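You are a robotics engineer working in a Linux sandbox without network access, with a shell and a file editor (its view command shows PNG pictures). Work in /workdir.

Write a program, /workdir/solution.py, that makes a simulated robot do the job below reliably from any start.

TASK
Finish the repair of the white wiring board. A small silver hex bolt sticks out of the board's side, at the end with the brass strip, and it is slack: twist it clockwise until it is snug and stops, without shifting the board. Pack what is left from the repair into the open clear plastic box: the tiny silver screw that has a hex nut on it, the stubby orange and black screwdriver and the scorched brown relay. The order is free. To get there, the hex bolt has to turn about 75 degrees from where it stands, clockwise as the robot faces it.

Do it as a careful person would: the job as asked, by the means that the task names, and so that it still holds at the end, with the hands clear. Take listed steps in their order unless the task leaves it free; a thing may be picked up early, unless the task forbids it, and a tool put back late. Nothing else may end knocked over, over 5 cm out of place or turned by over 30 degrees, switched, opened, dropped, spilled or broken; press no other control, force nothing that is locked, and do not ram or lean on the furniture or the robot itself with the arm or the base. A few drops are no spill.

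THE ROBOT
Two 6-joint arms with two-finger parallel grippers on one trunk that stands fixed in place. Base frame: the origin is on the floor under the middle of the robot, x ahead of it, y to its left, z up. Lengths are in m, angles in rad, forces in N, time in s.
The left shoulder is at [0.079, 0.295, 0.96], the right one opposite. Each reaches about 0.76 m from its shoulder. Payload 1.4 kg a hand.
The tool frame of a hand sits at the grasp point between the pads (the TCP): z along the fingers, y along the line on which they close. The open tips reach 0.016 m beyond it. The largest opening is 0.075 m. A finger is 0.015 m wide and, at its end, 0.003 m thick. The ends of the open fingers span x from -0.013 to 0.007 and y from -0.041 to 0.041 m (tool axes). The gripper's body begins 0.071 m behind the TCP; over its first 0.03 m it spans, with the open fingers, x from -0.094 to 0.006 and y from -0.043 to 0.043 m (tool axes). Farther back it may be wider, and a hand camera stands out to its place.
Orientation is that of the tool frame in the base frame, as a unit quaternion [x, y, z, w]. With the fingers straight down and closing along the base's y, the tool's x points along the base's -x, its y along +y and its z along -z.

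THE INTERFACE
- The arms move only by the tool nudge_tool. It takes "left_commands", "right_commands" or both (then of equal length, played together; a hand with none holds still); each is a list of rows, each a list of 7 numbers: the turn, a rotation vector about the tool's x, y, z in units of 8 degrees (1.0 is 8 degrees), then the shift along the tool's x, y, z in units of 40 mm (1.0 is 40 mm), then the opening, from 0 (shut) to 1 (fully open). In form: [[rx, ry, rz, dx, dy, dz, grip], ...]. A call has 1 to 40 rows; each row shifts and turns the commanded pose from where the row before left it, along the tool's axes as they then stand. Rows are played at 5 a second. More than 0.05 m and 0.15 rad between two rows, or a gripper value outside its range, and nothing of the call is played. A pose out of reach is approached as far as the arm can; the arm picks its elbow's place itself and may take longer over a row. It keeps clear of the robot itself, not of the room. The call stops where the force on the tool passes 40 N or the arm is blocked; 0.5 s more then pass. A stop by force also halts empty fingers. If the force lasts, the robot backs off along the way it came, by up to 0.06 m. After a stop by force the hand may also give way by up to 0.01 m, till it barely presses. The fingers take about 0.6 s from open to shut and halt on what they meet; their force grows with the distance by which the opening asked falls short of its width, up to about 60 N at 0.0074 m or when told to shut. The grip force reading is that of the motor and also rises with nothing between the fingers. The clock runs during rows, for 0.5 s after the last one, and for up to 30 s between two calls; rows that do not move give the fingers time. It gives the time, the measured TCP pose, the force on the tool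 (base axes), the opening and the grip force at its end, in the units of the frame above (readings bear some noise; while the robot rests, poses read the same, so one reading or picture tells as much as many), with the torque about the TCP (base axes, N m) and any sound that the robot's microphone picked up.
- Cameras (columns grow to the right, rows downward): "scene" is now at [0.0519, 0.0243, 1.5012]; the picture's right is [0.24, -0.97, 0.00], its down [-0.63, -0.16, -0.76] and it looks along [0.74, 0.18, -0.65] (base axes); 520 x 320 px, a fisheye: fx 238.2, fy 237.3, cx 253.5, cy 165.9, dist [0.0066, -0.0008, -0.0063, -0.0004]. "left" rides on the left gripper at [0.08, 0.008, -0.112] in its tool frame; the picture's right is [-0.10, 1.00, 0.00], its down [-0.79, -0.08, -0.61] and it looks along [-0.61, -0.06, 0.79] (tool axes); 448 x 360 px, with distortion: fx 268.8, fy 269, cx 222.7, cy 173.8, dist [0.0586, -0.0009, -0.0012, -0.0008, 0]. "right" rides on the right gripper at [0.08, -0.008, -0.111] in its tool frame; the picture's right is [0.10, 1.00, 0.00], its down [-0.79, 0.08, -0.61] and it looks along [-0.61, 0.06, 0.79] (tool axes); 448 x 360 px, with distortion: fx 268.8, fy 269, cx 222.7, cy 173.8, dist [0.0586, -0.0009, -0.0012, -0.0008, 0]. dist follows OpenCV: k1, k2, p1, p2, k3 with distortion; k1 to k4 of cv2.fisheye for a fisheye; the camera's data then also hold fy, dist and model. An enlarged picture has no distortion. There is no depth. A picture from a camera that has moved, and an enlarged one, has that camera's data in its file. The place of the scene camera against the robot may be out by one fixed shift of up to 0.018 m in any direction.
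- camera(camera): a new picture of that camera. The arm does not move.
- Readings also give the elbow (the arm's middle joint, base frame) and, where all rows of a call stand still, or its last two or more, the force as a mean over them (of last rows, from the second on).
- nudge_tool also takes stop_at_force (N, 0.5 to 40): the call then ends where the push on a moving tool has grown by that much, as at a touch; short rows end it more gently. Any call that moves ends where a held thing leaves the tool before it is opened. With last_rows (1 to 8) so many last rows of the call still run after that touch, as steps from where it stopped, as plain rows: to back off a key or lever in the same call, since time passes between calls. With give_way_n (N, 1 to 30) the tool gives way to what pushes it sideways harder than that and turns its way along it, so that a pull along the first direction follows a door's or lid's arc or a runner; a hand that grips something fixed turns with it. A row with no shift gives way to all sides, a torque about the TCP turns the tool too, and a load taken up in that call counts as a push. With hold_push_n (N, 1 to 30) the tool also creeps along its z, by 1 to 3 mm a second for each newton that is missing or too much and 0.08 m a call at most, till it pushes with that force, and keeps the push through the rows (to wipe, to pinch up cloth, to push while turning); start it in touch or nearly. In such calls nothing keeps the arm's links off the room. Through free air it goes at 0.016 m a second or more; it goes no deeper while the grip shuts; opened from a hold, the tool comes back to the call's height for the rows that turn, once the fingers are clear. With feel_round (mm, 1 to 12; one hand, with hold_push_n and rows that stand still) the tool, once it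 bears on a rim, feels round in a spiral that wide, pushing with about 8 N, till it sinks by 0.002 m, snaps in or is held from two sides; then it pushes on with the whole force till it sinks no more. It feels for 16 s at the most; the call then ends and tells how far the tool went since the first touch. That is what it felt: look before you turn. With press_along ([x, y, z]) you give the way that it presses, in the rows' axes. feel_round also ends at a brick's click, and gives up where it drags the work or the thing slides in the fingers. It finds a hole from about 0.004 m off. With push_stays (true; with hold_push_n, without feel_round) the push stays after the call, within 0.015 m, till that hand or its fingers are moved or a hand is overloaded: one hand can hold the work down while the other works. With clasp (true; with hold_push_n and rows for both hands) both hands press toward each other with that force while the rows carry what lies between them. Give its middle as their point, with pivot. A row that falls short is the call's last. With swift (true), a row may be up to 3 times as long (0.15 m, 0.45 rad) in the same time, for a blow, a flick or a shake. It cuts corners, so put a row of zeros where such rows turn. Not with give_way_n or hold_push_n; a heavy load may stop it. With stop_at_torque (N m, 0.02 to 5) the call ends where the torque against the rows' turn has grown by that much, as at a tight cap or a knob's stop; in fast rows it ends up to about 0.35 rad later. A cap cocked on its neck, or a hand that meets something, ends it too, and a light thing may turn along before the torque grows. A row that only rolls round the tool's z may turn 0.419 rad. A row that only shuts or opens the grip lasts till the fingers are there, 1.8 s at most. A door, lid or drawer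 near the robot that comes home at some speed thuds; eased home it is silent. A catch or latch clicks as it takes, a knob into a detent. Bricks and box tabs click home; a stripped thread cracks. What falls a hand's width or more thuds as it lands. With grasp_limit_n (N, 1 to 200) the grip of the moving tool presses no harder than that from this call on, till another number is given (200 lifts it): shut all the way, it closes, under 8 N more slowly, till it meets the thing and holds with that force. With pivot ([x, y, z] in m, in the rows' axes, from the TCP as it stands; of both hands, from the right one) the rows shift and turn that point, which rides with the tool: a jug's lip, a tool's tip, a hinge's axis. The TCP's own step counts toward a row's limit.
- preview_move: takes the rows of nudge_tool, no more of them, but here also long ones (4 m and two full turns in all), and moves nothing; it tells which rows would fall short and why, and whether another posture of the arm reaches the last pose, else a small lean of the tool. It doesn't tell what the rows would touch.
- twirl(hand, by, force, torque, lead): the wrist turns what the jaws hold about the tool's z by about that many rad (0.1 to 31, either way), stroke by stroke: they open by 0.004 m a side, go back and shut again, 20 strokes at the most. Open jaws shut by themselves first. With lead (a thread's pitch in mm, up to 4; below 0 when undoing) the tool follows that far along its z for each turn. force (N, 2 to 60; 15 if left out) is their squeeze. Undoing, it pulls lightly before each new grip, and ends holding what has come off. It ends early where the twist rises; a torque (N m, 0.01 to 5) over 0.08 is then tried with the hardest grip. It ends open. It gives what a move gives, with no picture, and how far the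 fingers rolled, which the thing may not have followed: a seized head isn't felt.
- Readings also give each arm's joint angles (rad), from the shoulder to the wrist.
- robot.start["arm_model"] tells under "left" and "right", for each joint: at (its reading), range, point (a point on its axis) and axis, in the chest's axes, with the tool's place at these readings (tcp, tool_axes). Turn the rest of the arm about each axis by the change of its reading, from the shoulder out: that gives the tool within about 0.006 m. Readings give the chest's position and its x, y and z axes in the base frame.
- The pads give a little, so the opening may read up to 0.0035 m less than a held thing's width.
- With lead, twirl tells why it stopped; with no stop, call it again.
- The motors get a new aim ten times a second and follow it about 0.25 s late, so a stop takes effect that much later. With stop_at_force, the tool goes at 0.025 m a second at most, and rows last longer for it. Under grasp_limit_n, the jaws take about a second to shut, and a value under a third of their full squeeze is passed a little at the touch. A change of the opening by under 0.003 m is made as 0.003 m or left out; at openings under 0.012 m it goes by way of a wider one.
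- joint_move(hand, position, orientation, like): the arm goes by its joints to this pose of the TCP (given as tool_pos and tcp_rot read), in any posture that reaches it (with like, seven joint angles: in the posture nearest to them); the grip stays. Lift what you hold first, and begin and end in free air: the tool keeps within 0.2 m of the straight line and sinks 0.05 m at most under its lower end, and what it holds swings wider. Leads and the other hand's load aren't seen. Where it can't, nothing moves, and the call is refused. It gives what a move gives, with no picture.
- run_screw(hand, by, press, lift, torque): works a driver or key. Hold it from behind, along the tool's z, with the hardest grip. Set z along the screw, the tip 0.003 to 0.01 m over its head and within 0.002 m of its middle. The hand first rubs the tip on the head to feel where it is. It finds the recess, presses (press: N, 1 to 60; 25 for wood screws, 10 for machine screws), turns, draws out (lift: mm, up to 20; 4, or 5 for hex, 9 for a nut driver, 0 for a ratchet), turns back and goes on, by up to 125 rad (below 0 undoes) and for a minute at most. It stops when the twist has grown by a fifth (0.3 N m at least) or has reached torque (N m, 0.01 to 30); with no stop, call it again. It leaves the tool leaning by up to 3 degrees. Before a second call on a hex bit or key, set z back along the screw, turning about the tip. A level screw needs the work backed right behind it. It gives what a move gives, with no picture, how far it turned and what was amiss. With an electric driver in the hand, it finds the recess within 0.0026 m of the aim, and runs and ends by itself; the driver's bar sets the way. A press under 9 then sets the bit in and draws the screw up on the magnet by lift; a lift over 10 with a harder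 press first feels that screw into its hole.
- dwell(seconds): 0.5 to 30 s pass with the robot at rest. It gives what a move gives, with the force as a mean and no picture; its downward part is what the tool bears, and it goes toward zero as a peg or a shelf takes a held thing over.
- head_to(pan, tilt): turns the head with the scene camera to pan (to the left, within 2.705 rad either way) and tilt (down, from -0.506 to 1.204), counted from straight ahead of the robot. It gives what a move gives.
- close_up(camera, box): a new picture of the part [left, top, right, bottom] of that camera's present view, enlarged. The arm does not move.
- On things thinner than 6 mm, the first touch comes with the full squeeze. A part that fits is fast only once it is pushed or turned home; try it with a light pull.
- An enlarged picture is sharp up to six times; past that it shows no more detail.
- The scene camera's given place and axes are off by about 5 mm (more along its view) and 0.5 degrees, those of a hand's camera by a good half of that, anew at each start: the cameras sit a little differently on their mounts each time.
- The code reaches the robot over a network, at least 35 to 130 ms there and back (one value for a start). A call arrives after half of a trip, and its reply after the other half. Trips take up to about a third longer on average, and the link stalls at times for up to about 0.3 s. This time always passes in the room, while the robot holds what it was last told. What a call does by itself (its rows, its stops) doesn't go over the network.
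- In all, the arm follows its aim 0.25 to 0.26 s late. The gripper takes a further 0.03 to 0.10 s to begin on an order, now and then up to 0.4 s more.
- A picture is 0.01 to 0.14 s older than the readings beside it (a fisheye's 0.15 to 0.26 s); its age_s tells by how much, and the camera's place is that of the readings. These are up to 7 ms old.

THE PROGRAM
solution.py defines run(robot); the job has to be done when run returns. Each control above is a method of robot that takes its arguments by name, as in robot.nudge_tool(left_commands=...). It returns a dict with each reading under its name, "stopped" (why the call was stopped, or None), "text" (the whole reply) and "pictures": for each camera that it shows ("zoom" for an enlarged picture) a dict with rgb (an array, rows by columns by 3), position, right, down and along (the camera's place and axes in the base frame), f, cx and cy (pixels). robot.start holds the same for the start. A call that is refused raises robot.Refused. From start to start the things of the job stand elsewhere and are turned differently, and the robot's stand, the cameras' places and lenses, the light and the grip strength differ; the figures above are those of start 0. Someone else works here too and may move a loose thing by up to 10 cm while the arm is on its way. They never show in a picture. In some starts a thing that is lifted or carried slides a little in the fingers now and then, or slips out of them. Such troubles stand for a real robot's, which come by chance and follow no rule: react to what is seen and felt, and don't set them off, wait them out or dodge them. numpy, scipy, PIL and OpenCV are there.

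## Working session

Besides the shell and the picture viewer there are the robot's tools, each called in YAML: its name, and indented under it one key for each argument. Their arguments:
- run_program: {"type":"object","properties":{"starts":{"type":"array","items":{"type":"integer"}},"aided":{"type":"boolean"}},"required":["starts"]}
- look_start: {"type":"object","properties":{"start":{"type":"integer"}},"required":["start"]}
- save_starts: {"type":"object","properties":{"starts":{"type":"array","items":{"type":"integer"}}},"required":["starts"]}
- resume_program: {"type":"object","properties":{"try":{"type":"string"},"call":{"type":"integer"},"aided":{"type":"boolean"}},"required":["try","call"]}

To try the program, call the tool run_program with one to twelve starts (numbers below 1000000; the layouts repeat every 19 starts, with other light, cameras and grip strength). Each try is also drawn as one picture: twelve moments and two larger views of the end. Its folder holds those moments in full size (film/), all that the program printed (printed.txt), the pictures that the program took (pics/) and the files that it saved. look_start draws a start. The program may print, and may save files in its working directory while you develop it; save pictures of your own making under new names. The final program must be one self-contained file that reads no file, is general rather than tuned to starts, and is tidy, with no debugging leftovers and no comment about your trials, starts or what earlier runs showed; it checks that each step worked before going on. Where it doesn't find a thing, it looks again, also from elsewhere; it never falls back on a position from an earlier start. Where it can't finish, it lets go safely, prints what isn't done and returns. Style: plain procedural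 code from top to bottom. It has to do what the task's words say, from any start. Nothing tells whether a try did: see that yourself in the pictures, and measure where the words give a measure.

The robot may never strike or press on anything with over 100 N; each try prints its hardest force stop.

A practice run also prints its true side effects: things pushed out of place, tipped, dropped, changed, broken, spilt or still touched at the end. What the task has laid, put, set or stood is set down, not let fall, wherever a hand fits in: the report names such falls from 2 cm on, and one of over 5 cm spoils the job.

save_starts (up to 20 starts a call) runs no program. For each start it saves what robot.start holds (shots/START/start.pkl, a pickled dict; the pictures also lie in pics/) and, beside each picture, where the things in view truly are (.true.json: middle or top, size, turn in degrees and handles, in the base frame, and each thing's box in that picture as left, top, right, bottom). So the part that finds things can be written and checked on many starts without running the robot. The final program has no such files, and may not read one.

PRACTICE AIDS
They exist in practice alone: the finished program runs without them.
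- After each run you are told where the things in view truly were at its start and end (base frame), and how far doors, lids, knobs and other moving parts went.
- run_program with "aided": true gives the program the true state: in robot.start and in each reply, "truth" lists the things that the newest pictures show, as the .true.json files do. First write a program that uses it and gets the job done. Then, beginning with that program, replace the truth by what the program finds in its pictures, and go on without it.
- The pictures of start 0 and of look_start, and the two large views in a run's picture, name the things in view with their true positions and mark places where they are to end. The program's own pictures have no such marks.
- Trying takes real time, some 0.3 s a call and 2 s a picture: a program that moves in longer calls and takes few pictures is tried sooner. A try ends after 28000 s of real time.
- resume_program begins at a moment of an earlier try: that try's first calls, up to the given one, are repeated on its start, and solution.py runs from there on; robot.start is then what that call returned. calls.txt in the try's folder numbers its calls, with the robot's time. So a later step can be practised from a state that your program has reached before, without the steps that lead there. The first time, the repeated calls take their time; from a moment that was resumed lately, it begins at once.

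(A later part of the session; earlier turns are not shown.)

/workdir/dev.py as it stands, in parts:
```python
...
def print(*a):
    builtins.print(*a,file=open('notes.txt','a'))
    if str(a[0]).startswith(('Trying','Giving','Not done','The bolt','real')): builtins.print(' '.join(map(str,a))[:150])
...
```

run_program:
  starts: [200,201,202,203,204,205,206,207]

```text
start 200: the program ran to its end; ended at 505 s after 244 calls; force stops 0; side effects: none; picture: runs/021_start200/film.png
truly, at the start (base frame, m): hex bolt middle [0.343, 0.141, 0.714], turned to 75.0 degrees (shut 0.0, open 1800.0); lidded parts box middle [0.352, 0.428, 0.735], turned 40.0 degrees; stubby screwdriver middle [0.219, 0.604, 0.721], turned -32.0 degrees; scorched relay middle [0.36, 0.622, 0.716], turned 115.0 degrees; plug-in relay middle [0.425, 0.15, 0.767], turned -134.0 degrees; yellow wire length middle [0.467, 0.094, 0.757], turned to 0.0 degrees (shut 0.0, open 110.0); plug-in relay middle [0.441, 0.166, 0.767], turned -134.0 degrees; yellow wire length middle [0.451, 0.118, 0.744], turned to -0.0 degrees (shut 0.0, open 110.0); ninth front relay base middle [0.424, 0.15, 0.739], slid to 0.0 (shut 0.0, open 0.0); yellow wire length middle [0.497, 0.078, 0.767], turned to 0.0 degrees (shut 0.0, open 110.0); half-connected wire middle [0.482, 0.329, 0.732], turned -134.0 degrees; half-connected wire middle [0.474, 0.334, 0.723], turned -134.0 degrees; white wire length middle [0.45, 0.327, 0.707], turned to -0.0 degrees (shut 0.0, open 110.0); black wire length middle [0.483, 0.111, 0.753], turned to -0.0 degrees (shut 0.0, open 110.0); half-connected wire middle [0.495, 0.349, 0.731], turned -134.0 degrees; half-connected wire middle [0.488, 0.34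, 0.729], turned -134.0 degrees
truly, at the end (base frame, m): hex bolt middle [0.343, 0.141, 0.714], turned to -0.0 degrees (shut 0.0, open 1800.0); lidded parts box middle [0.352, 0.428, 0.735], turned 41.0 degrees; stubby screwdriver middle [0.34, 0.409, 0.725], turned 26.0 degrees; scorched relay middle [0.376, 0.454, 0.72], turned 47.0 degrees; lid middle [0.0, 0.645, 0.723], turned 136.0 degrees; tester dial middle [0.171, 0.828, 0.757], turned to 0.0 degrees (shut 0.0, open 80.0); plug-in relay middle [0.098, 0.891, 0.718], turned 96.0 degrees; tester relay base middle [0.232, 0.817, 0.76], slid to 0.0 (shut 0.0, open 0.0)
truly, parts that move: hex bolt turns from 0 (shut) to 1800 (open) degrees: 75 at the start, -0 to 75 on the way, -0 at the end; yellow wire length turns from 0 (shut) to 110 (open) degrees: 0 at the start, 0 to 0 on the way, 0 at the end; yellow wire length turns from 0 (shut) to 110 (open) degrees: -0 at the start, -0.9 to -0 on the way, -0.9 at the end; ninth front relay base slides from 0 (shut) to 0 (open) mm: 0 at the start, 0 to 0 on the way, 0 at the end; yellow wire length turns from 0 (shut) to 110 (open) degrees: 0 at the start, 0 to 0 on the way, 0 at the end; white wire length turns from 0 (shut) to 110 (open) degrees: -0 at the start, -0 to -0 on the way, -0 at the end; black wire length turns from 0 (shut) to 110 (open) degrees: -0 at the start, -0 to -0 on the way, 0 at the end; black wire length turns from 0 (shut) to 110 (open) degrees: -0 at the start, -0.1 to -0 on the way, -0.1 at the end
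Trying again, as the left hand was stopped: stopped in row 5 (left hand): the held thing left the tool; the commanded pose is now the measured one
The bolt is snug and the three things are in the box.
real s 1253 {'nudge': 1039, 'close': 77, 'head_': 2, 'dwell': 8}

start 201: the program ran to its end; ended at 469 s after 219 calls; force stops 0; side effects: none; picture: runs/021_start201/film.png
truly, at the start (base frame, m): hex bolt middle [0.589, -0.327, 0.714], turned to 75.0 degrees (shut 0.0, open 1800.0); spare screw with nut middle [0.423, 0.064, 0.712], turned 154.0 degrees; lidded parts box middle [0.533, -0.001, 0.735], turned 75.0 degrees; stubby screwdriver middle [0.482, 0.142, 0.721], turned 54.0 degrees; scorched relay middle [0.596, 0.154, 0.716], turned 116.0 degrees; lid middle [0.235, 0.168, 0.723], turned 137.0 degrees; left brass pad middle [0.471, 0.293, 0.749], slid to 0.0 (shut 0.0, open 0.0); right brass pad middle [0.503, 0.263, 0.749], slid to 0.0 (shut 0.0, open 0.0); tester dial middle [0.402, 0.356, 0.757], turned to 0.0 degrees (shut 0.0, open 80.0); tester relay base middle [0.463, 0.346, 0.76], slid to 0.0 (shut 0.0, open 0.0); test button middle [0.5, 0.32, 0.752], slid to -0.0 (shut 0.0, open 0.003); relay tester middle [0.472, 0.338, 0.726], turned 137.0 degrees; cross-head screwdriver middle [0.181, 0.394, 0.719], turned 137.0 degrees; nine volt battery middle [0.45, 0.406, 0.773], turned 137.0 degrees; battery holder middle [0.451, 0.406, 0.753], slid to 0.0 (shut 0.0, open 0.0); plug-in relay middle [0.328, 0.417, 0.718], turned 97.0 degrees
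truly, at the end (base frame, m): hex bolt middle [0.589, -0.327, 0.714], turned to -0.0 degrees (shut 0.0, open 1800.0); spare screw with nut middle [0.525, 0.008, 0.716], turned 129.0 degrees; lidded parts box middle [0.533, 0.002, 0.735], turned 76.0 degrees; stubby screwdriver middle [0.546, -0.022, 0.725], turned 56.0 degrees; scorched relay middle [0.543, 0.036, 0.72], turned 136.0 degrees; top drawer middle [-0.136, 0.681, 0.729], slid to 0.0 (shut 0.0, open 0.304); scrap tray middle [0.203, 0.571, 0.719], turned 137.0 degrees; nine volt battery middle [0.256, 0.497, 0.715], turned 141.0 degrees
truly, parts that move: hex bolt turns from 0 (shut) to 1800 (open) degrees: 75 at the start, -0 to 75 on the way, -0 at the end; left brass pad slides from 0 (shut) to 0 (open) mm: 0 at the start, 0 to 0 on the way, 0 at the end; right brass pad slides from 0 (shut) to 0 (open) mm: 0 at the start, 0 to 0 on the way, 0 at the end; tester dial turns from 0 (shut) to 80 (open) degrees: 0 at the start, 0 to 0 on the way, 0 at the end; tester relay base slides from 0 (shut) to 0 (open) mm: 0 at the start, 0 to 0 on the way, 0 at the end; test button slides from 0 (shut) to 3 (open) mm: -0 at the start, -0 to -0 on the way, -0 at the end; battery holder slides from 0 (shut) to 0 (open) mm: 0 at the start, 0 to 0 on the way, 0 at the end; top drawer slides from 0 (shut) to 304 (open) mm: 0 at the start, 0 to 0 on the way, 0 at the end
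The bolt is snug and the three things are in the box.
real s 1019 {'nudge': 839, 'close': 66, 'head_': 1, 'dwell': 4}

start 202: the program ran to its end; ended at 500 s after 229 calls; force stops 0; side effects: none; picture: runs/021_start202/film.png
truly, at the start (base frame, m): hex bolt middle [0.318, -0.166, 0.714], turned to 75.0 degrees (shut 0.0, open 1800.0); spare screw with nut middle [0.44, 0.239, 0.712], turned 149.0 degrees; lidded parts box middle [0.536, 0.018, 0.735], turned -93.0 degrees; stubby screwdriver middle [0.533, 0.21, 0.721], turned -102.0 degrees; scorched relay middle [0.645, 0.188, 0.716], turned 74.0 degrees; plug-in relay middle [0.385, -0.213, 0.767], turned -175.0 degrees; plug-in relay middle [0.409, -0.21, 0.767], turned -175.0 degrees; plug-in relay middle [0.432, -0.208, 0.767], turned -175.0 degrees; ninth front relay base middle [0.385, -0.212, 0.739], slid to 0.0 (shut 0.0, open 0.0); eighth front relay base middle [0.409, -0.21, 0.739], slid to 0.0 (shut 0.0, open 0.0); seventh front relay base middle [0.432, -0.208, 0.739], slid to 0.0 (shut 0.0, open 0.0); yellow wire length middle [0.385, -0.254, 0.744], turned to -0.0 degrees (shut 0.0, open 110.0); black wire length middle [0.408, -0.252, 0.744], turned to -0.1 degrees (shut 0.0, open 110.0); sixth front relay base middle [0.458, -0.205, 0.738], slid to -0.0 (shut 0.0, open 0.0); yellow wire length middle [0.381, -0.282, 0.757], turned to 0.0 degrees (shut 0.0, open 110.0); black wire length middle [0.417, -0.251, 0.744], turned to -0.0 degrees (shut 0.0, open 110.0)
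truly, at the end (base frame, m): spare screw with nut middle [0.551, -0.03, 0.714], turned 3.0 degrees; lidded parts box middle [0.534, 0.013, 0.735], turned -92.0 degrees; stubby screwdriver middle [0.527, 0.036, 0.725], turned -123.0 degrees; scorched relay middle [0.53, -0.002, 0.72], turned -91.0 degrees
truly, parts that move: hex bolt turns from 0 (shut) to 1800 (open) degrees: 75 at the start, -0 to 75 on the way, -0 at the end; ninth front relay base slides from 0 (shut) to 0 (open) mm: 0 at the start, 0 to 0 on the way, -0 at the end; eighth front relay base slides from 0 (shut) to 0 (open) mm: 0 at the start, 0 to 0 on the way, 0 at the end; seventh front relay base slides from 0 (shut) to 0 (open) mm: 0 at the start, 0 to 0 on the way, -0 at the end; yellow wire length turns from 0 (shut) to 110 (open) degrees: -0 at the start, -1.1 to -0 on the way, -1.1 at the end; black wire length turns from 0 (shut) to 110 (open) degrees: -0.1 at the start, -0.3 to -0.1 on the way, -0.3 at the end; sixth front relay base slides from 0 (shut) to 0 (open) mm: -0 at the start, -0 to -0 on the way, -0 at the end; yellow wire length turns from 0 (shut) to 110 (open) degrees: 0 at the start, 0 to 0 on the way, 0 at the end
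The bolt is snug and the three things are in the box.
real s 1093 {'nudge': 907, 'close': 65, 'head_': 1, 'dwell': 5}

start 203: the program ran to its end; ended at 456 s after 229 calls; force stops 0; side effects: none; picture: runs/021_start203/film.png
truly, at the start (base frame, m): hex bolt middle [0.339, 0.098, 0.714], turned to 75.0 degrees (shut 0.0, open 1800.0); spare screw with nut middle [0.212, 0.466, 0.712], turned 27.0 degrees; lidded parts box middle [0.351, 0.392, 0.735], turned 38.0 degrees; stubby screwdriver middle [0.267, 0.55, 0.721], turned -36.0 degrees; scorched relay middle [0.381, 0.578, 0.716], turned 112.0 degrees; plug-in relay middle [0.421, 0.102, 0.767], turned -137.0 degrees; plug-in relay middle [0.438, 0.118, 0.767], turned -137.0 degrees; ninth front relay base middle [0.421, 0.103, 0.739], slid to 0.0 (shut 0.0, open 0.0); plug-in relay middle [0.455, 0.134, 0.767], turned -137.0 degrees; yellow wire length middle [0.461, 0.045, 0.757], turned to 0.0 degrees (shut 0.0, open 110.0); yellow wire length middle [0.447, 0.069, 0.744], turned to -0.0 degrees (shut 0.0, open 110.0); eighth front relay base middle [0.438, 0.118, 0.739], slid to 0.0 (shut 0.0, open 0.0); black wire length middle [0.464, 0.085, 0.744], turned to -0.1 degrees (shut 0.0, open 110.0); black wire length middle [0.478, 0.06, 0.753], turned to -0.0 degrees (shut 0.0, open 110.0); yellow wire length middle [0.491, 0.027, 0.767], turned to 0.0 degrees (shut 0.0, open 110.0); black wire length middle [0.461, 0.067, 0.734], turned to 0.0 degrees (shut 0.0, open 110.0)
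truly, at the end (base frame, m): hex bolt middle [0.34, 0.098, 0.714], turned to -0.0 degrees (shut 0.0, open 1800.0); spare screw with nut middle [0.335, 0.393, 0.713], turned 53.0 degrees; lidded parts box middle [0.35, 0.391, 0.735], turned 38.0 degrees; stubby screwdriver middle [0.338, 0.37, 0.725], turned 29.0 degrees; scorched relay middle [0.38, 0.412, 0.725], turned -137.0 degrees; lid middle [0.022, 0.618, 0.723], turned 133.0 degrees; tester dial middle [0.202, 0.793, 0.757], turned to 0.0 degrees (shut 0.0, open 80.0); plug-in relay middle [0.132, 0.859, 0.718], turned 93.0 degrees; tester relay base middle [0.262, 0.778, 0.76], slid to 0.0 (shut 0.0, open 0.0); nine volt battery middle [0.254, 0.839, 0.773], turned 133.0 degrees; relay tester middle [0.271, 0.77, 0.726], turned 133.0 degrees; plug-in relay middle [0.158, 0.887, 0.718], turned 93.0 degrees; battery holder middle [0.254, 0.839, 0.753], slid to 0.0 (shut 0.0, open 0.0)
truly, parts that move: hex bolt turns from 0 (shut) to 1800 (open) degrees: 75 at the start, -0 to 75 on the way, -0 at the end; ninth front relay base slides from 0 (shut) to 0 (open) mm: 0 at the start, 0 to 0 on the way, 0 at the end; yellow wire length turns from 0 (shut) to 110 (open) degrees: 0 at the start, 0 to 0 on the way, 0 at the end; yellow wire length turns from 0 (shut) to 110 (open) degrees: -0 at the start, -1.2 to -0 on the way, -1.2 at the end; eighth front relay base slides from 0 (shut) to 0 (open) mm: 0 at the start, 0 to 0 on the way, 0 at the end; black wire length turns from 0 (shut) to 110 (open) degrees: -0.1 at the start, -0.3 to -0.1 on the way, -0.3 at the end; black wire length turns from 0 (shut) to 110 (open) degrees: -0 at the start, -0.1 to -0 on the way, -0.1 at the end; yellow wire length turns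 from 0 (shut) to 110 (open) degrees: 0 at the start, 0 to 0 on the way, 0 at the end
The bolt is snug and the three things are in the box.
real s 1130 {'nudge': 938, 'close': 68, 'head_': 1, 'dwell': 5}

start 204: the program ran to its end; ended at 439 s after 213 calls; force stops 0; side effects: none; picture: runs/021_start204/film.png
truly, at the start (base frame, m): hex bolt middle [0.328, 0.18, 0.714], turned to 75.0 degrees (shut 0.0, open 1800.0); lidded parts box middle [0.325, 0.43, 0.735], turned 133.0 degrees; stubby screwdriver middle [0.222, 0.627, 0.721], turned -13.0 degrees; scorched relay middle [0.298, 0.66, 0.716], turned 121.0 degrees; plug-in relay middle [0.409, 0.196, 0.767], turned -128.0 degrees; yellow wire length middle [0.456, 0.145, 0.757], turned to 0.0 degrees (shut 0.0, open 110.0); plug-in relay middle [0.423, 0.214, 0.767], turned -128.0 degrees; ninth front relay base middle [0.409, 0.196, 0.739], slid to 0.0 (shut 0.0, open 0.0); yellow wire length middle [0.488, 0.132, 0.767], turned to 0.0 degrees (shut 0.0, open 110.0); black wire length middle [0.471, 0.163, 0.753], turned to -0.0 degrees (shut 0.0, open 110.0); board wire middle [0.492, 0.152, 0.761], turned -128.0 degrees; plug-in relay middle [0.437, 0.233, 0.767], turned -128.0 degrees; eighth front relay base middle [0.423, 0.215, 0.739], slid to 0.0 (shut 0.0, open 0.0); eighth rear relay base middle [0.493, 0.122, 0.738], slid to -0.0 (shut 0.0, open 0.0); black wire length middle [0.48, 0.165, 0.744], turned to 0.0 degrees (shut 0.0, open 110.0); board wire middle [0.515, 0.146, 0.77], turned -128.0 degrees
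truly, at the end (base frame, m): hex bolt middle [0.328, 0.18, 0.714], turned to -0.0 degrees (shut 0.0, open 1800.0); lidded parts box middle [0.327, 0.425, 0.735], turned 133.0 degrees; stubby screwdriver middle [0.312, 0.438, 0.725], turned -55.0 degrees; scorched relay middle [0.354, 0.415, 0.724], turned -138.0 degrees; lid middle [-0.063, 0.647, 0.723], turned 142.0 degrees; cross-head screwdriver middle [-0.133, 0.868, 0.719], turned 142.0 degrees; tester dial middle [0.089, 0.846, 0.757], turned to 0.0 degrees (shut 0.0, open 80.0); tester relay base middle [0.151, 0.841, 0.76], slid to 0.0 (shut 0.0, open 0.0); relay tester middle [0.161, 0.834, 0.726], turned 142.0 degrees; nine volt battery middle [0.134, 0.9, 0.773], turned 142.0 degrees; battery holder middle [0.134, 0.9, 0.753], slid to 0.0 (shut 0.0, open 0.0); spares tray middle [-0.004, 0.963, 0.717], turned 142.0 degrees
truly, parts that move: hex bolt turns from 0 (shut) to 1800 (open) degrees: 75 at the start, -0 to 75 on the way, -0 at the end; yellow wire length turns from 0 (shut) to 110 (open) degrees: 0 at the start, 0 to 0 on the way, 0 at the end; ninth front relay base slides from 0 (shut) to 0 (open) mm: 0 at the start, 0 to 0 on the way, 0 at the end; yellow wire length turns from 0 (shut) to 110 (open) degrees: 0 at the start, 0 to 0.1 on the way, 0.1 at the end; black wire length turns from 0 (shut) to 110 (open) degrees: -0 at the start, -0.1 to -0 on the way, -0.1 at the end; eighth front relay base slides from 0 (shut) to 0 (open) mm: 0 at the start, 0 to 0 on the way, 0 at the end; eighth rear relay base slides from 0 (shut) to 0 (open) mm: -0 at the start, -0 to -0 on the way, 0 at the end; black wire length turns from 0 (shut) to 110 (open) degrees: 0 at the start, 0 to 0 on the way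, 0 at the end
The bolt is snug and the three things are in the box.
real s 1197 {'nudge': 1010, 'close': 68, 'head_': 2, 'dwell': 5}

start 205: the program ran to its end; ended at 539 s after 262 calls; force stops 0; side effects: none; picture: runs/021_start205/film.png
truly, at the start (base frame, m): hex bolt middle [0.327, 0.113, 0.714], turned to 75.0 degrees (shut 0.0, open 1800.0); lidded parts box middle [0.345, 0.427, 0.735], turned -124.0 degrees; scorched relay middle [0.316, 0.595, 0.716], turned 119.0 degrees; plug-in relay middle [0.408, 0.127, 0.767], turned -130.0 degrees; plug-in relay middle [0.423, 0.144, 0.767], turned -130.0 degrees; half-connected wire middle [0.455, 0.309, 0.732], turned -130.0 degrees; half-connected wire middle [0.467, 0.33, 0.731], turned -130.0 degrees; yellow wire length middle [0.476, 0.319, 0.742], turned to 0.0 degrees (shut 0.0, open 110.0); yellow wire length middle [0.48, 0.326, 0.74], turned to 0.0 degrees (shut 0.0, open 110.0); half-connected wire middle [0.447, 0.314, 0.723], turned -130.0 degrees; half-connected wire middle [0.46, 0.321, 0.729], turned -130.0 degrees; white wire length middle [0.471, 0.32, 0.731], turned to -0.0 degrees (shut 0.0, open 110.0); half-connected wire middle [0.473, 0.344, 0.725], turned -130.0 degrees; yellow wire length middle [0.442, 0.317, 0.715], turned to 0.0 degrees (shut 0.0, open 110.0); ninth front relay base middle [0.408, 0.127, 0.739], slid to 0.0 (shut 0.0, open 0.0); blue wire length middle [0.444, 0.286, 0.725], turned to 0.0 degrees (shut 0.0, open 110.0)
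truly, at the end (base frame, m): hex bolt middle [0.328, 0.113, 0.714], turned to -0.0 degrees (shut 0.0, open 1800.0); lidded parts box middle [0.346, 0.425, 0.735], turned -121.0 degrees; stubby screwdriver middle [0.346, 0.45, 0.725], turned -136.0 degrees; scorched relay middle [0.331, 0.399, 0.72], turned -81.0 degrees; lid middle [-0.045, 0.595, 0.723], turned 140.0 degrees; cross-head screwdriver middle [-0.108, 0.819, 0.719], turned 140.0 degrees; tester dial middle [0.114, 0.789, 0.757], turned to 0.0 degrees (shut 0.0, open 80.0); tester relay base middle [0.176, 0.781, 0.76], slid to 0.0 (shut 0.0, open 0.0); nine volt battery middle [0.161, 0.841, 0.773], turned 140.0 degrees; relay tester middle [0.185, 0.773, 0.726], turned 140.0 degrees; plug-in relay middle [0.061, 0.877, 0.718], turned 99.0 degrees; battery holder middle [0.161, 0.841, 0.753], slid to 0.0 (shut 0.0, open 0.0); spares tray middle [0.025, 0.909, 0.717], turned 140.0 degrees; plug-in relay middle [0.09, 0.905, 0.718], turned 99.0 degrees
truly, parts that move: hex bolt turns from 0 (shut) to 1800 (open) degrees: 75 at the start, -0 to 75 on the way, -0 at the end; yellow wire length turns from 0 (shut) to 110 (open) degrees: 0 at the start, 0 to 0 on the way, 0 at the end; yellow wire length turns from 0 (shut) to 110 (open) degrees: 0 at the start, 0 to 0 on the way, 0 at the end; white wire length turns from 0 (shut) to 110 (open) degrees: -0 at the start, -0 to -0 on the way, -0 at the end; yellow wire length turns from 0 (shut) to 110 (open) degrees: 0 at the start, 0 to 0 on the way, 0 at the end; ninth front relay base slides from 0 (shut) to 0 (open) mm: 0 at the start, 0 to 0 on the way, 0 at the end; blue wire length turns from 0 (shut) to 110 (open) degrees: 0 at the start, 0 to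 0 on the way, 0 at the end; yellow wire length turns from 0 (shut) to 110 (open) degrees: 0 at the start, 0 to 0 on the way, 0 at the end
Trying again, as something in the box is in the way
Trying again, as something in the box is in the way
The bolt is snug and the three things are in the box.
real s 1318 {'nudge': 1090, 'close': 86, 'head_': 1, 'dwell': 13}

start 206: the program ran to its end; ended at 675 s after 312 calls; force stops 0; side effects: none; picture: runs/021_start206/film.png
truly, at the start (base frame, m): hex bolt middle [0.639, -0.236, 0.714], turned to 75.0 degrees (shut 0.0, open 1800.0); spare screw with nut middle [0.497, 0.158, 0.712], turned -174.0 degrees; lidded parts box middle [0.657, 0.04, 0.735], turned 33.0 degrees; stubby screwdriver middle [0.64, 0.191, 0.721], turned -139.0 degrees; scorched relay middle [0.703, 0.241, 0.716], turned 110.0 degrees; lid middle [0.346, 0.298, 0.723], turned 131.0 degrees; left brass pad middle [0.595, 0.393, 0.749], slid to 0.0 (shut 0.0, open 0.0); tester dial middle [0.534, 0.464, 0.757], turned to 0.0 degrees (shut 0.0, open 80.0); cross-head screwdriver middle [0.32, 0.529, 0.719], turned 131.0 degrees; tester relay base middle [0.594, 0.447, 0.76], slid to 0.0 (shut 0.0, open 0.0); test button middle [0.628, 0.417, 0.752], slid to -0.0 (shut 0.0, open 0.003); relay tester middle [0.602, 0.438, 0.726], turned 131.0 degrees; plug-in relay middle [0.468, 0.534, 0.718], turned 90.0 degrees; nine volt battery middle [0.589, 0.508, 0.773], turned 131.0 degrees
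truly, at the end (base frame, m): hex bolt middle [0.639, -0.236, 0.714], turned to -0.0 degrees (shut 0.0, open 1800.0); spare screw with nut middle [0.625, -0.021, 0.716], turned -82.0 degrees; lidded parts box middle [0.667, 0.025, 0.735], turned 32.0 degrees; stubby screwdriver middle [0.678, 0.046, 0.725], turned -175.0 degrees; scorched relay middle [0.65, 0.01, 0.72], turned -119.0 degrees; top drawer middle [0.039, 0.851, 0.729], slid to 0.0 (shut 0.0, open 0.304)
truly, parts that move: hex bolt turns from 0 (shut) to 1800 (open) degrees: 75 at the start, -0 to 75 on the way, -0 at the end; left brass pad slides from 0 (shut) to 0 (open) mm: 0 at the start, 0 to 0 on the way, 0 at the end; tester dial turns from 0 (shut) to 80 (open) degrees: 0 at the start, 0 to 0 on the way, 0 at the end; tester relay base slides from 0 (shut) to 0 (open) mm: 0 at the start, 0 to 0 on the way, 0 at the end; test button slides from 0 (shut) to 3 (open) mm: -0 at the start, -0 to -0 on the way, -0 at the end; battery holder slides from 0 (shut) to 0 (open) mm: 0 at the start, 0 to 0 on the way, 0 at the end; top drawer slides from 0 (shut) to 304 (open) mm: 0 at the start, 0 to 0 on the way, 0 at the end; yellow wire length turns from 0 (shut) to 110 (open) degrees: 0 at the start, 0 to 0 on the way, 0 at the end
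Trying again, as the box is no longer where it was
Trying again, as the hand has met the rim of the box
Trying again, as the box is no longer where it was
Trying again, as something in the box is in the way
The bolt is snug and the three things are in the box.
real s 1393 {'nudge': 1130, 'close': 107, 'head_': 1, 'dwell': 18}

start 207: the program ran to its end; ended at 509 s after 252 calls; force stops 0; side effects: none; picture: runs/021_start207/film.png
truly, at the start (base frame, m): hex bolt middle [0.376, 0.093, 0.714], turned to 75.0 degrees (shut 0.0, open 1800.0); spare screw with nut middle [0.282, 0.425, 0.712], turned -160.0 degrees; lidded parts box middle [0.413, 0.35, 0.735], turned 8.0 degrees; stubby screwdriver middle [0.31, 0.523, 0.721], turned -1.0 degrees; scorched relay middle [0.394, 0.574, 0.716], turned 115.0 degrees; plug-in relay middle [0.457, 0.101, 0.767], turned -134.0 degrees; plug-in relay middle [0.473, 0.118, 0.767], turned -134.0 degrees; ninth front relay base middle [0.457, 0.101, 0.739], slid to 0.0 (shut 0.0, open 0.0); plug-in relay middle [0.49, 0.135, 0.767], turned -134.0 degrees; yellow wire length middle [0.484, 0.069, 0.744], turned to -0.0 degrees (shut 0.0, open 110.0); yellow wire length middle [0.5, 0.045, 0.757], turned to 0.0 degrees (shut 0.0, open 110.0); eighth front relay base middle [0.473, 0.118, 0.739], slid to 0.0 (shut 0.0, open 0.0); black wire length middle [0.5, 0.086, 0.744], turned to -0.1 degrees (shut 0.0, open 110.0); black wire length middle [0.516, 0.062, 0.753], turned to -0.0 degrees (shut 0.0, open 110.0); yellow wire length middle [0.53, 0.029, 0.767], turned to 0.0 degrees (shut 0.0, open 110.0); black wire length middle [0.506, 0.092, 0.744], turned to -0.0 degrees (shut 0.0, open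 110.0)
truly, at the end (base frame, m): hex bolt middle [0.376, 0.092, 0.714], turned to -0.0 degrees (shut 0.0, open 1800.0); spare screw with nut middle [0.471, 0.353, 0.713], turned -139.0 degrees; lidded parts box middle [0.413, 0.35, 0.735], turned 8.0 degrees; stubby screwdriver middle [0.395, 0.337, 0.725], turned -17.0 degrees; scorched relay middle [0.431, 0.349, 0.726], turned -154.0 degrees; lid middle [0.033, 0.597, 0.723], turned 136.0 degrees; tester dial middle [0.205, 0.78, 0.757], turned to 0.0 degrees (shut 0.0, open 80.0); plug-in relay middle [0.132, 0.843, 0.718], turned 96.0 degrees; tester relay base middle [0.266, 0.769, 0.76], slid to 0.0 (shut 0.0, open 0.0); plug-in relay middle [0.157, 0.872, 0.718], turned 96.0 degrees
truly, parts that move: hex bolt turns from 0 (shut) to 1800 (open) degrees: 75 at the start, -0 to 75 on the way, -0 at the end; ninth front relay base slides from 0 (shut) to 0 (open) mm: 0 at the start, 0 to 0 on the way, 0 at the end; yellow wire length turns from 0 (shut) to 110 (open) degrees: -0 at the start, -1.4 to -0 on the way, -1.4 at the end; yellow wire length turns from 0 (shut) to 110 (open) degrees: 0 at the start, 0 to 0 on the way, 0 at the end; eighth front relay base slides from 0 (shut) to 0 (open) mm: 0 at the start, 0 to 0 on the way, 0 at the end; black wire length turns from 0 (shut) to 110 (open) degrees: -0.1 at the start, -0.3 to -0.1 on the way, -0.3 at the end; black wire length turns from 0 (shut) to 110 (open) degrees: -0 at the start, -0.1 to -0 on the way, -0.1 at the end; yellow wire length turns from 0 (shut) to 110 (open) degrees: 0 at the start, 0 to 0 on the way, 0 at the end
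Trying again, as the screwdriver does not show where it was
The bolt is snug and the three things are in the box.
real s 1273 {'nudge': 1055, 'close': 80, 'head_': 2, 'dwell': 8}
```

```bash
cd /workdir; grep -v '^  reh\|^sw \|^lumps\|^bolt seen' runs/021_start206/notes.txt | cut -c1-130 | head -100; python3 -c "
import cv2
a=cv2.imread('runs/021_start206/shots.jpg');print(a.shape);cv2.imwrite('v/a.png',a[:1800])"
```

```text
survey 7.84 [ 662 -257   41] box [682  41  32] 0.95
things screwdriver [682 212 218] 0.68 relay [727 250 297] 0.77 screw [516 161   0] 0.0
grasp plan screwdriver [ 2 -4 39 -8 -1  9] 2.4
locate [84 83 84] [17  8  5] [ 0  1 -1]
 saw 0.68 [1 0 1]
locate [76 76 76] [17  9  0] [ 0  1 -2]
 saw 0.65 [-3 -1 -2]
  at [-2.2 -0.7  0.9] [ 0.  1. -0.] [-6.8, 1.0, 3.0] 0.0519 #32
grip 36.0
release plan [ 29  -5  19 -28  20  13] 1.73
locate [70 70 70] [18  9  1] [ 0  1 -2]
 saw 0.42 [-3 -4  0]
release plan [ 27  -5  19 -29  20  12] 1.79 1.81
 saw 0.14 [ 6 -3  0]
  at [-0.2  0.2 -2.2] [0. 0. 0.] [-6.8, 3.3, 2.1] 0.0357 #45
  at [ 4.3 -0.5  6.6] [-0. -1.  1.] [-1.9, 1.8, 1.4] 0.0447 #47
survey 7.84 [ 662 -257   41] box [688  37  28] 0.88
things screwdriver [729  57 182] 0.5 relay [727 250 294] 0.85 screw [516 161   0] 0.0
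grasp plan relay [ 1 -1 49 -4  1 11] 2.3
locate [94 94 94] [18 10  3] [ 0  0 -2]
 saw 0.8 [ 0  0 -1]
locate [96 95 95] [18 11  0] [ 0  1 -2]
 saw 0.36 [-10  -3   2]
  at [-0.  -0.4  2.2] [ 0. -0. -0.] [-4.8, 0.4, 1.9] 0.0626 #69
grip 41.2
release plan [-16  -2  20 -85  -6  21] 1.73
locate [81 81 80] [16 17  2] [ 0  1 -2]
 saw 0.38 [-7  6  5]
 saw 0.52 [ 15   6 357]
release plan [-27  -5  19 -87   2   2] 1.53 1.73
locate [53 53 53] [14 14  3] [ 0  0 -1]
 saw 0.19 [-4  2 -1]
  at [0.7 0.4 0.9] [-0. -0.  0.] [-8.0, 2.5, 1.6] 0.0412 #80
  at [-0.1 -1.   1.3] [-0.  0. -0.] [1.4, -0.5, -0.1] 0.0502 #82
survey 7.84 [ 663 -257   41] box [685  36  28] 0.75
things screwdriver [726  56 182] 0.51 relay [672  17 210] 0.42 screw [516 161   0] 0.0
grasp plan screw [  0 -62   0   0   1  12] 1.64
locate [97 97 97] [ 9 19  7] [-1  1 -1]
 screw fit [76 72 66]
 saw 0.76 [-10  11   0]
locate [96 96 96] [11 18  5] [-1  1 -1]
 screw fit [78]
 saw 0.78 [ 3 -3  0]
  at [ 1.3 -1.3  4.1] [ 1. -1.  0.] [6.5, -1.4, 3.9] 0.0281 #111
grip 8.1
release plan [-22 -11  20 -71  52   7] 1.47
locate [68 68 68] [20  9  2] [ 0  1 -2]
 saw 0.46 [-6  1  1]
 saw 0.51 [ 18   6 363]
 saw 0.0
release plan [-28 -12  18 -86  51   5] 1.32 1.39
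locate [66 66 66] [19  7  1] [-1  4  1]
 saw 0.06 [-7 -2  0]
Trying again, as the box is no longer where it was
survey 7.84 [ 662 -257   41] box [685  36  28] 0.75
things screwdriver [726  56 182] 0.51 relay [672  17 210] 0.42
release plan [-21 -11  18 -77  49   6] 1.33
locate [66 66 66] [18 13  2] [ 0  0 -1]
 saw 0.5 [-2  0  2]
 saw 0.51 [ 12  10 363]
 saw 0.0
release plan [-22 -10  19 -72  50   7] 1.36 1.44
locate [58 58 58] [19 11  1] [ 0  0 -1]
 saw 0.35 [-3 -4  0]
  at [ 3.8 -1.2 38.6] [-1. -1.  0.] [-7.3, 4.5, 0.7] 0.0081 #138
Trying again, as the hand has met the rim of the box
survey 7.84 [ 662 -257   41] box [681  33  29] 0.72
things screwdriver [725  55 183] 0.51 relay [673  16 211] 0.44
release plan [-37  -6  23 -85  48   3] 1.43
locate [64 64 64] [20 11  4] [ 0  1 -2]
 saw 0.45 [4 1 1]
 saw 0.53 [ 12   9 362]
 saw 0.52 [  3   0 361]
release plan [-29 -13  19 -86  51   5] 1.38 1.47
locate [61 61 61] [21 10  4] [-1  4  1]
 saw 0.08 [-7  1  1]
Trying again, as the box is no longer where it was
survey 7.84 [ 662 -257   41] box [685  35  28] 0.72
things screwdriver [726  55 183] 0.51 relay [673  16 213] 0.44
release plan [-21 -11  18 -77  49   6] 1.33
locate [48 61 61] [19 12  3] [ 0  1 -1]
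 saw 0.47 [-1  0  2]
 saw 0.52 [ 12  10 363]
 saw 0.45 [  4  -1 363]
release plan [-22 -10  19 -72  50   7] 1.35 1.43
locate [55 55 55] [19 11  2] [ 0  1 -1]
 saw 0.38 [-3 -5  0]
  at [ 7.7 -2.4 13.1] [-1. -1.  0.] [-5.7, 2.1, 0.9] 0.0081 #180
Trying again, as something in the box is in the way
survey 7.84 [ 662 -257   41] box [690  30  33] 0.76
things screwdriver [729  54 188] 0.53 relay [680  10 217] 0.44
release plan [-53 -13  25 -24  35 -27] 2.3
locate [96 96 96] [14  8  6] [ 0  0 -2]
 saw 0.64 [-5 -2  2]
 saw 0.52 [ 19  16 364]
 saw 0.0
release plan [-47 -14  23 -96  52   2] 2.3 2.25
locate [83 82 82] [14  9  2] [ 0  0 -3]
 saw 0.38 [-3  3  0]
  at [ 4.5 -0.9  5.9] [-0. -1.  0.] [0.2, -0.7, 0.2] 0.0081 #203
(2400, 1800, 3)
```

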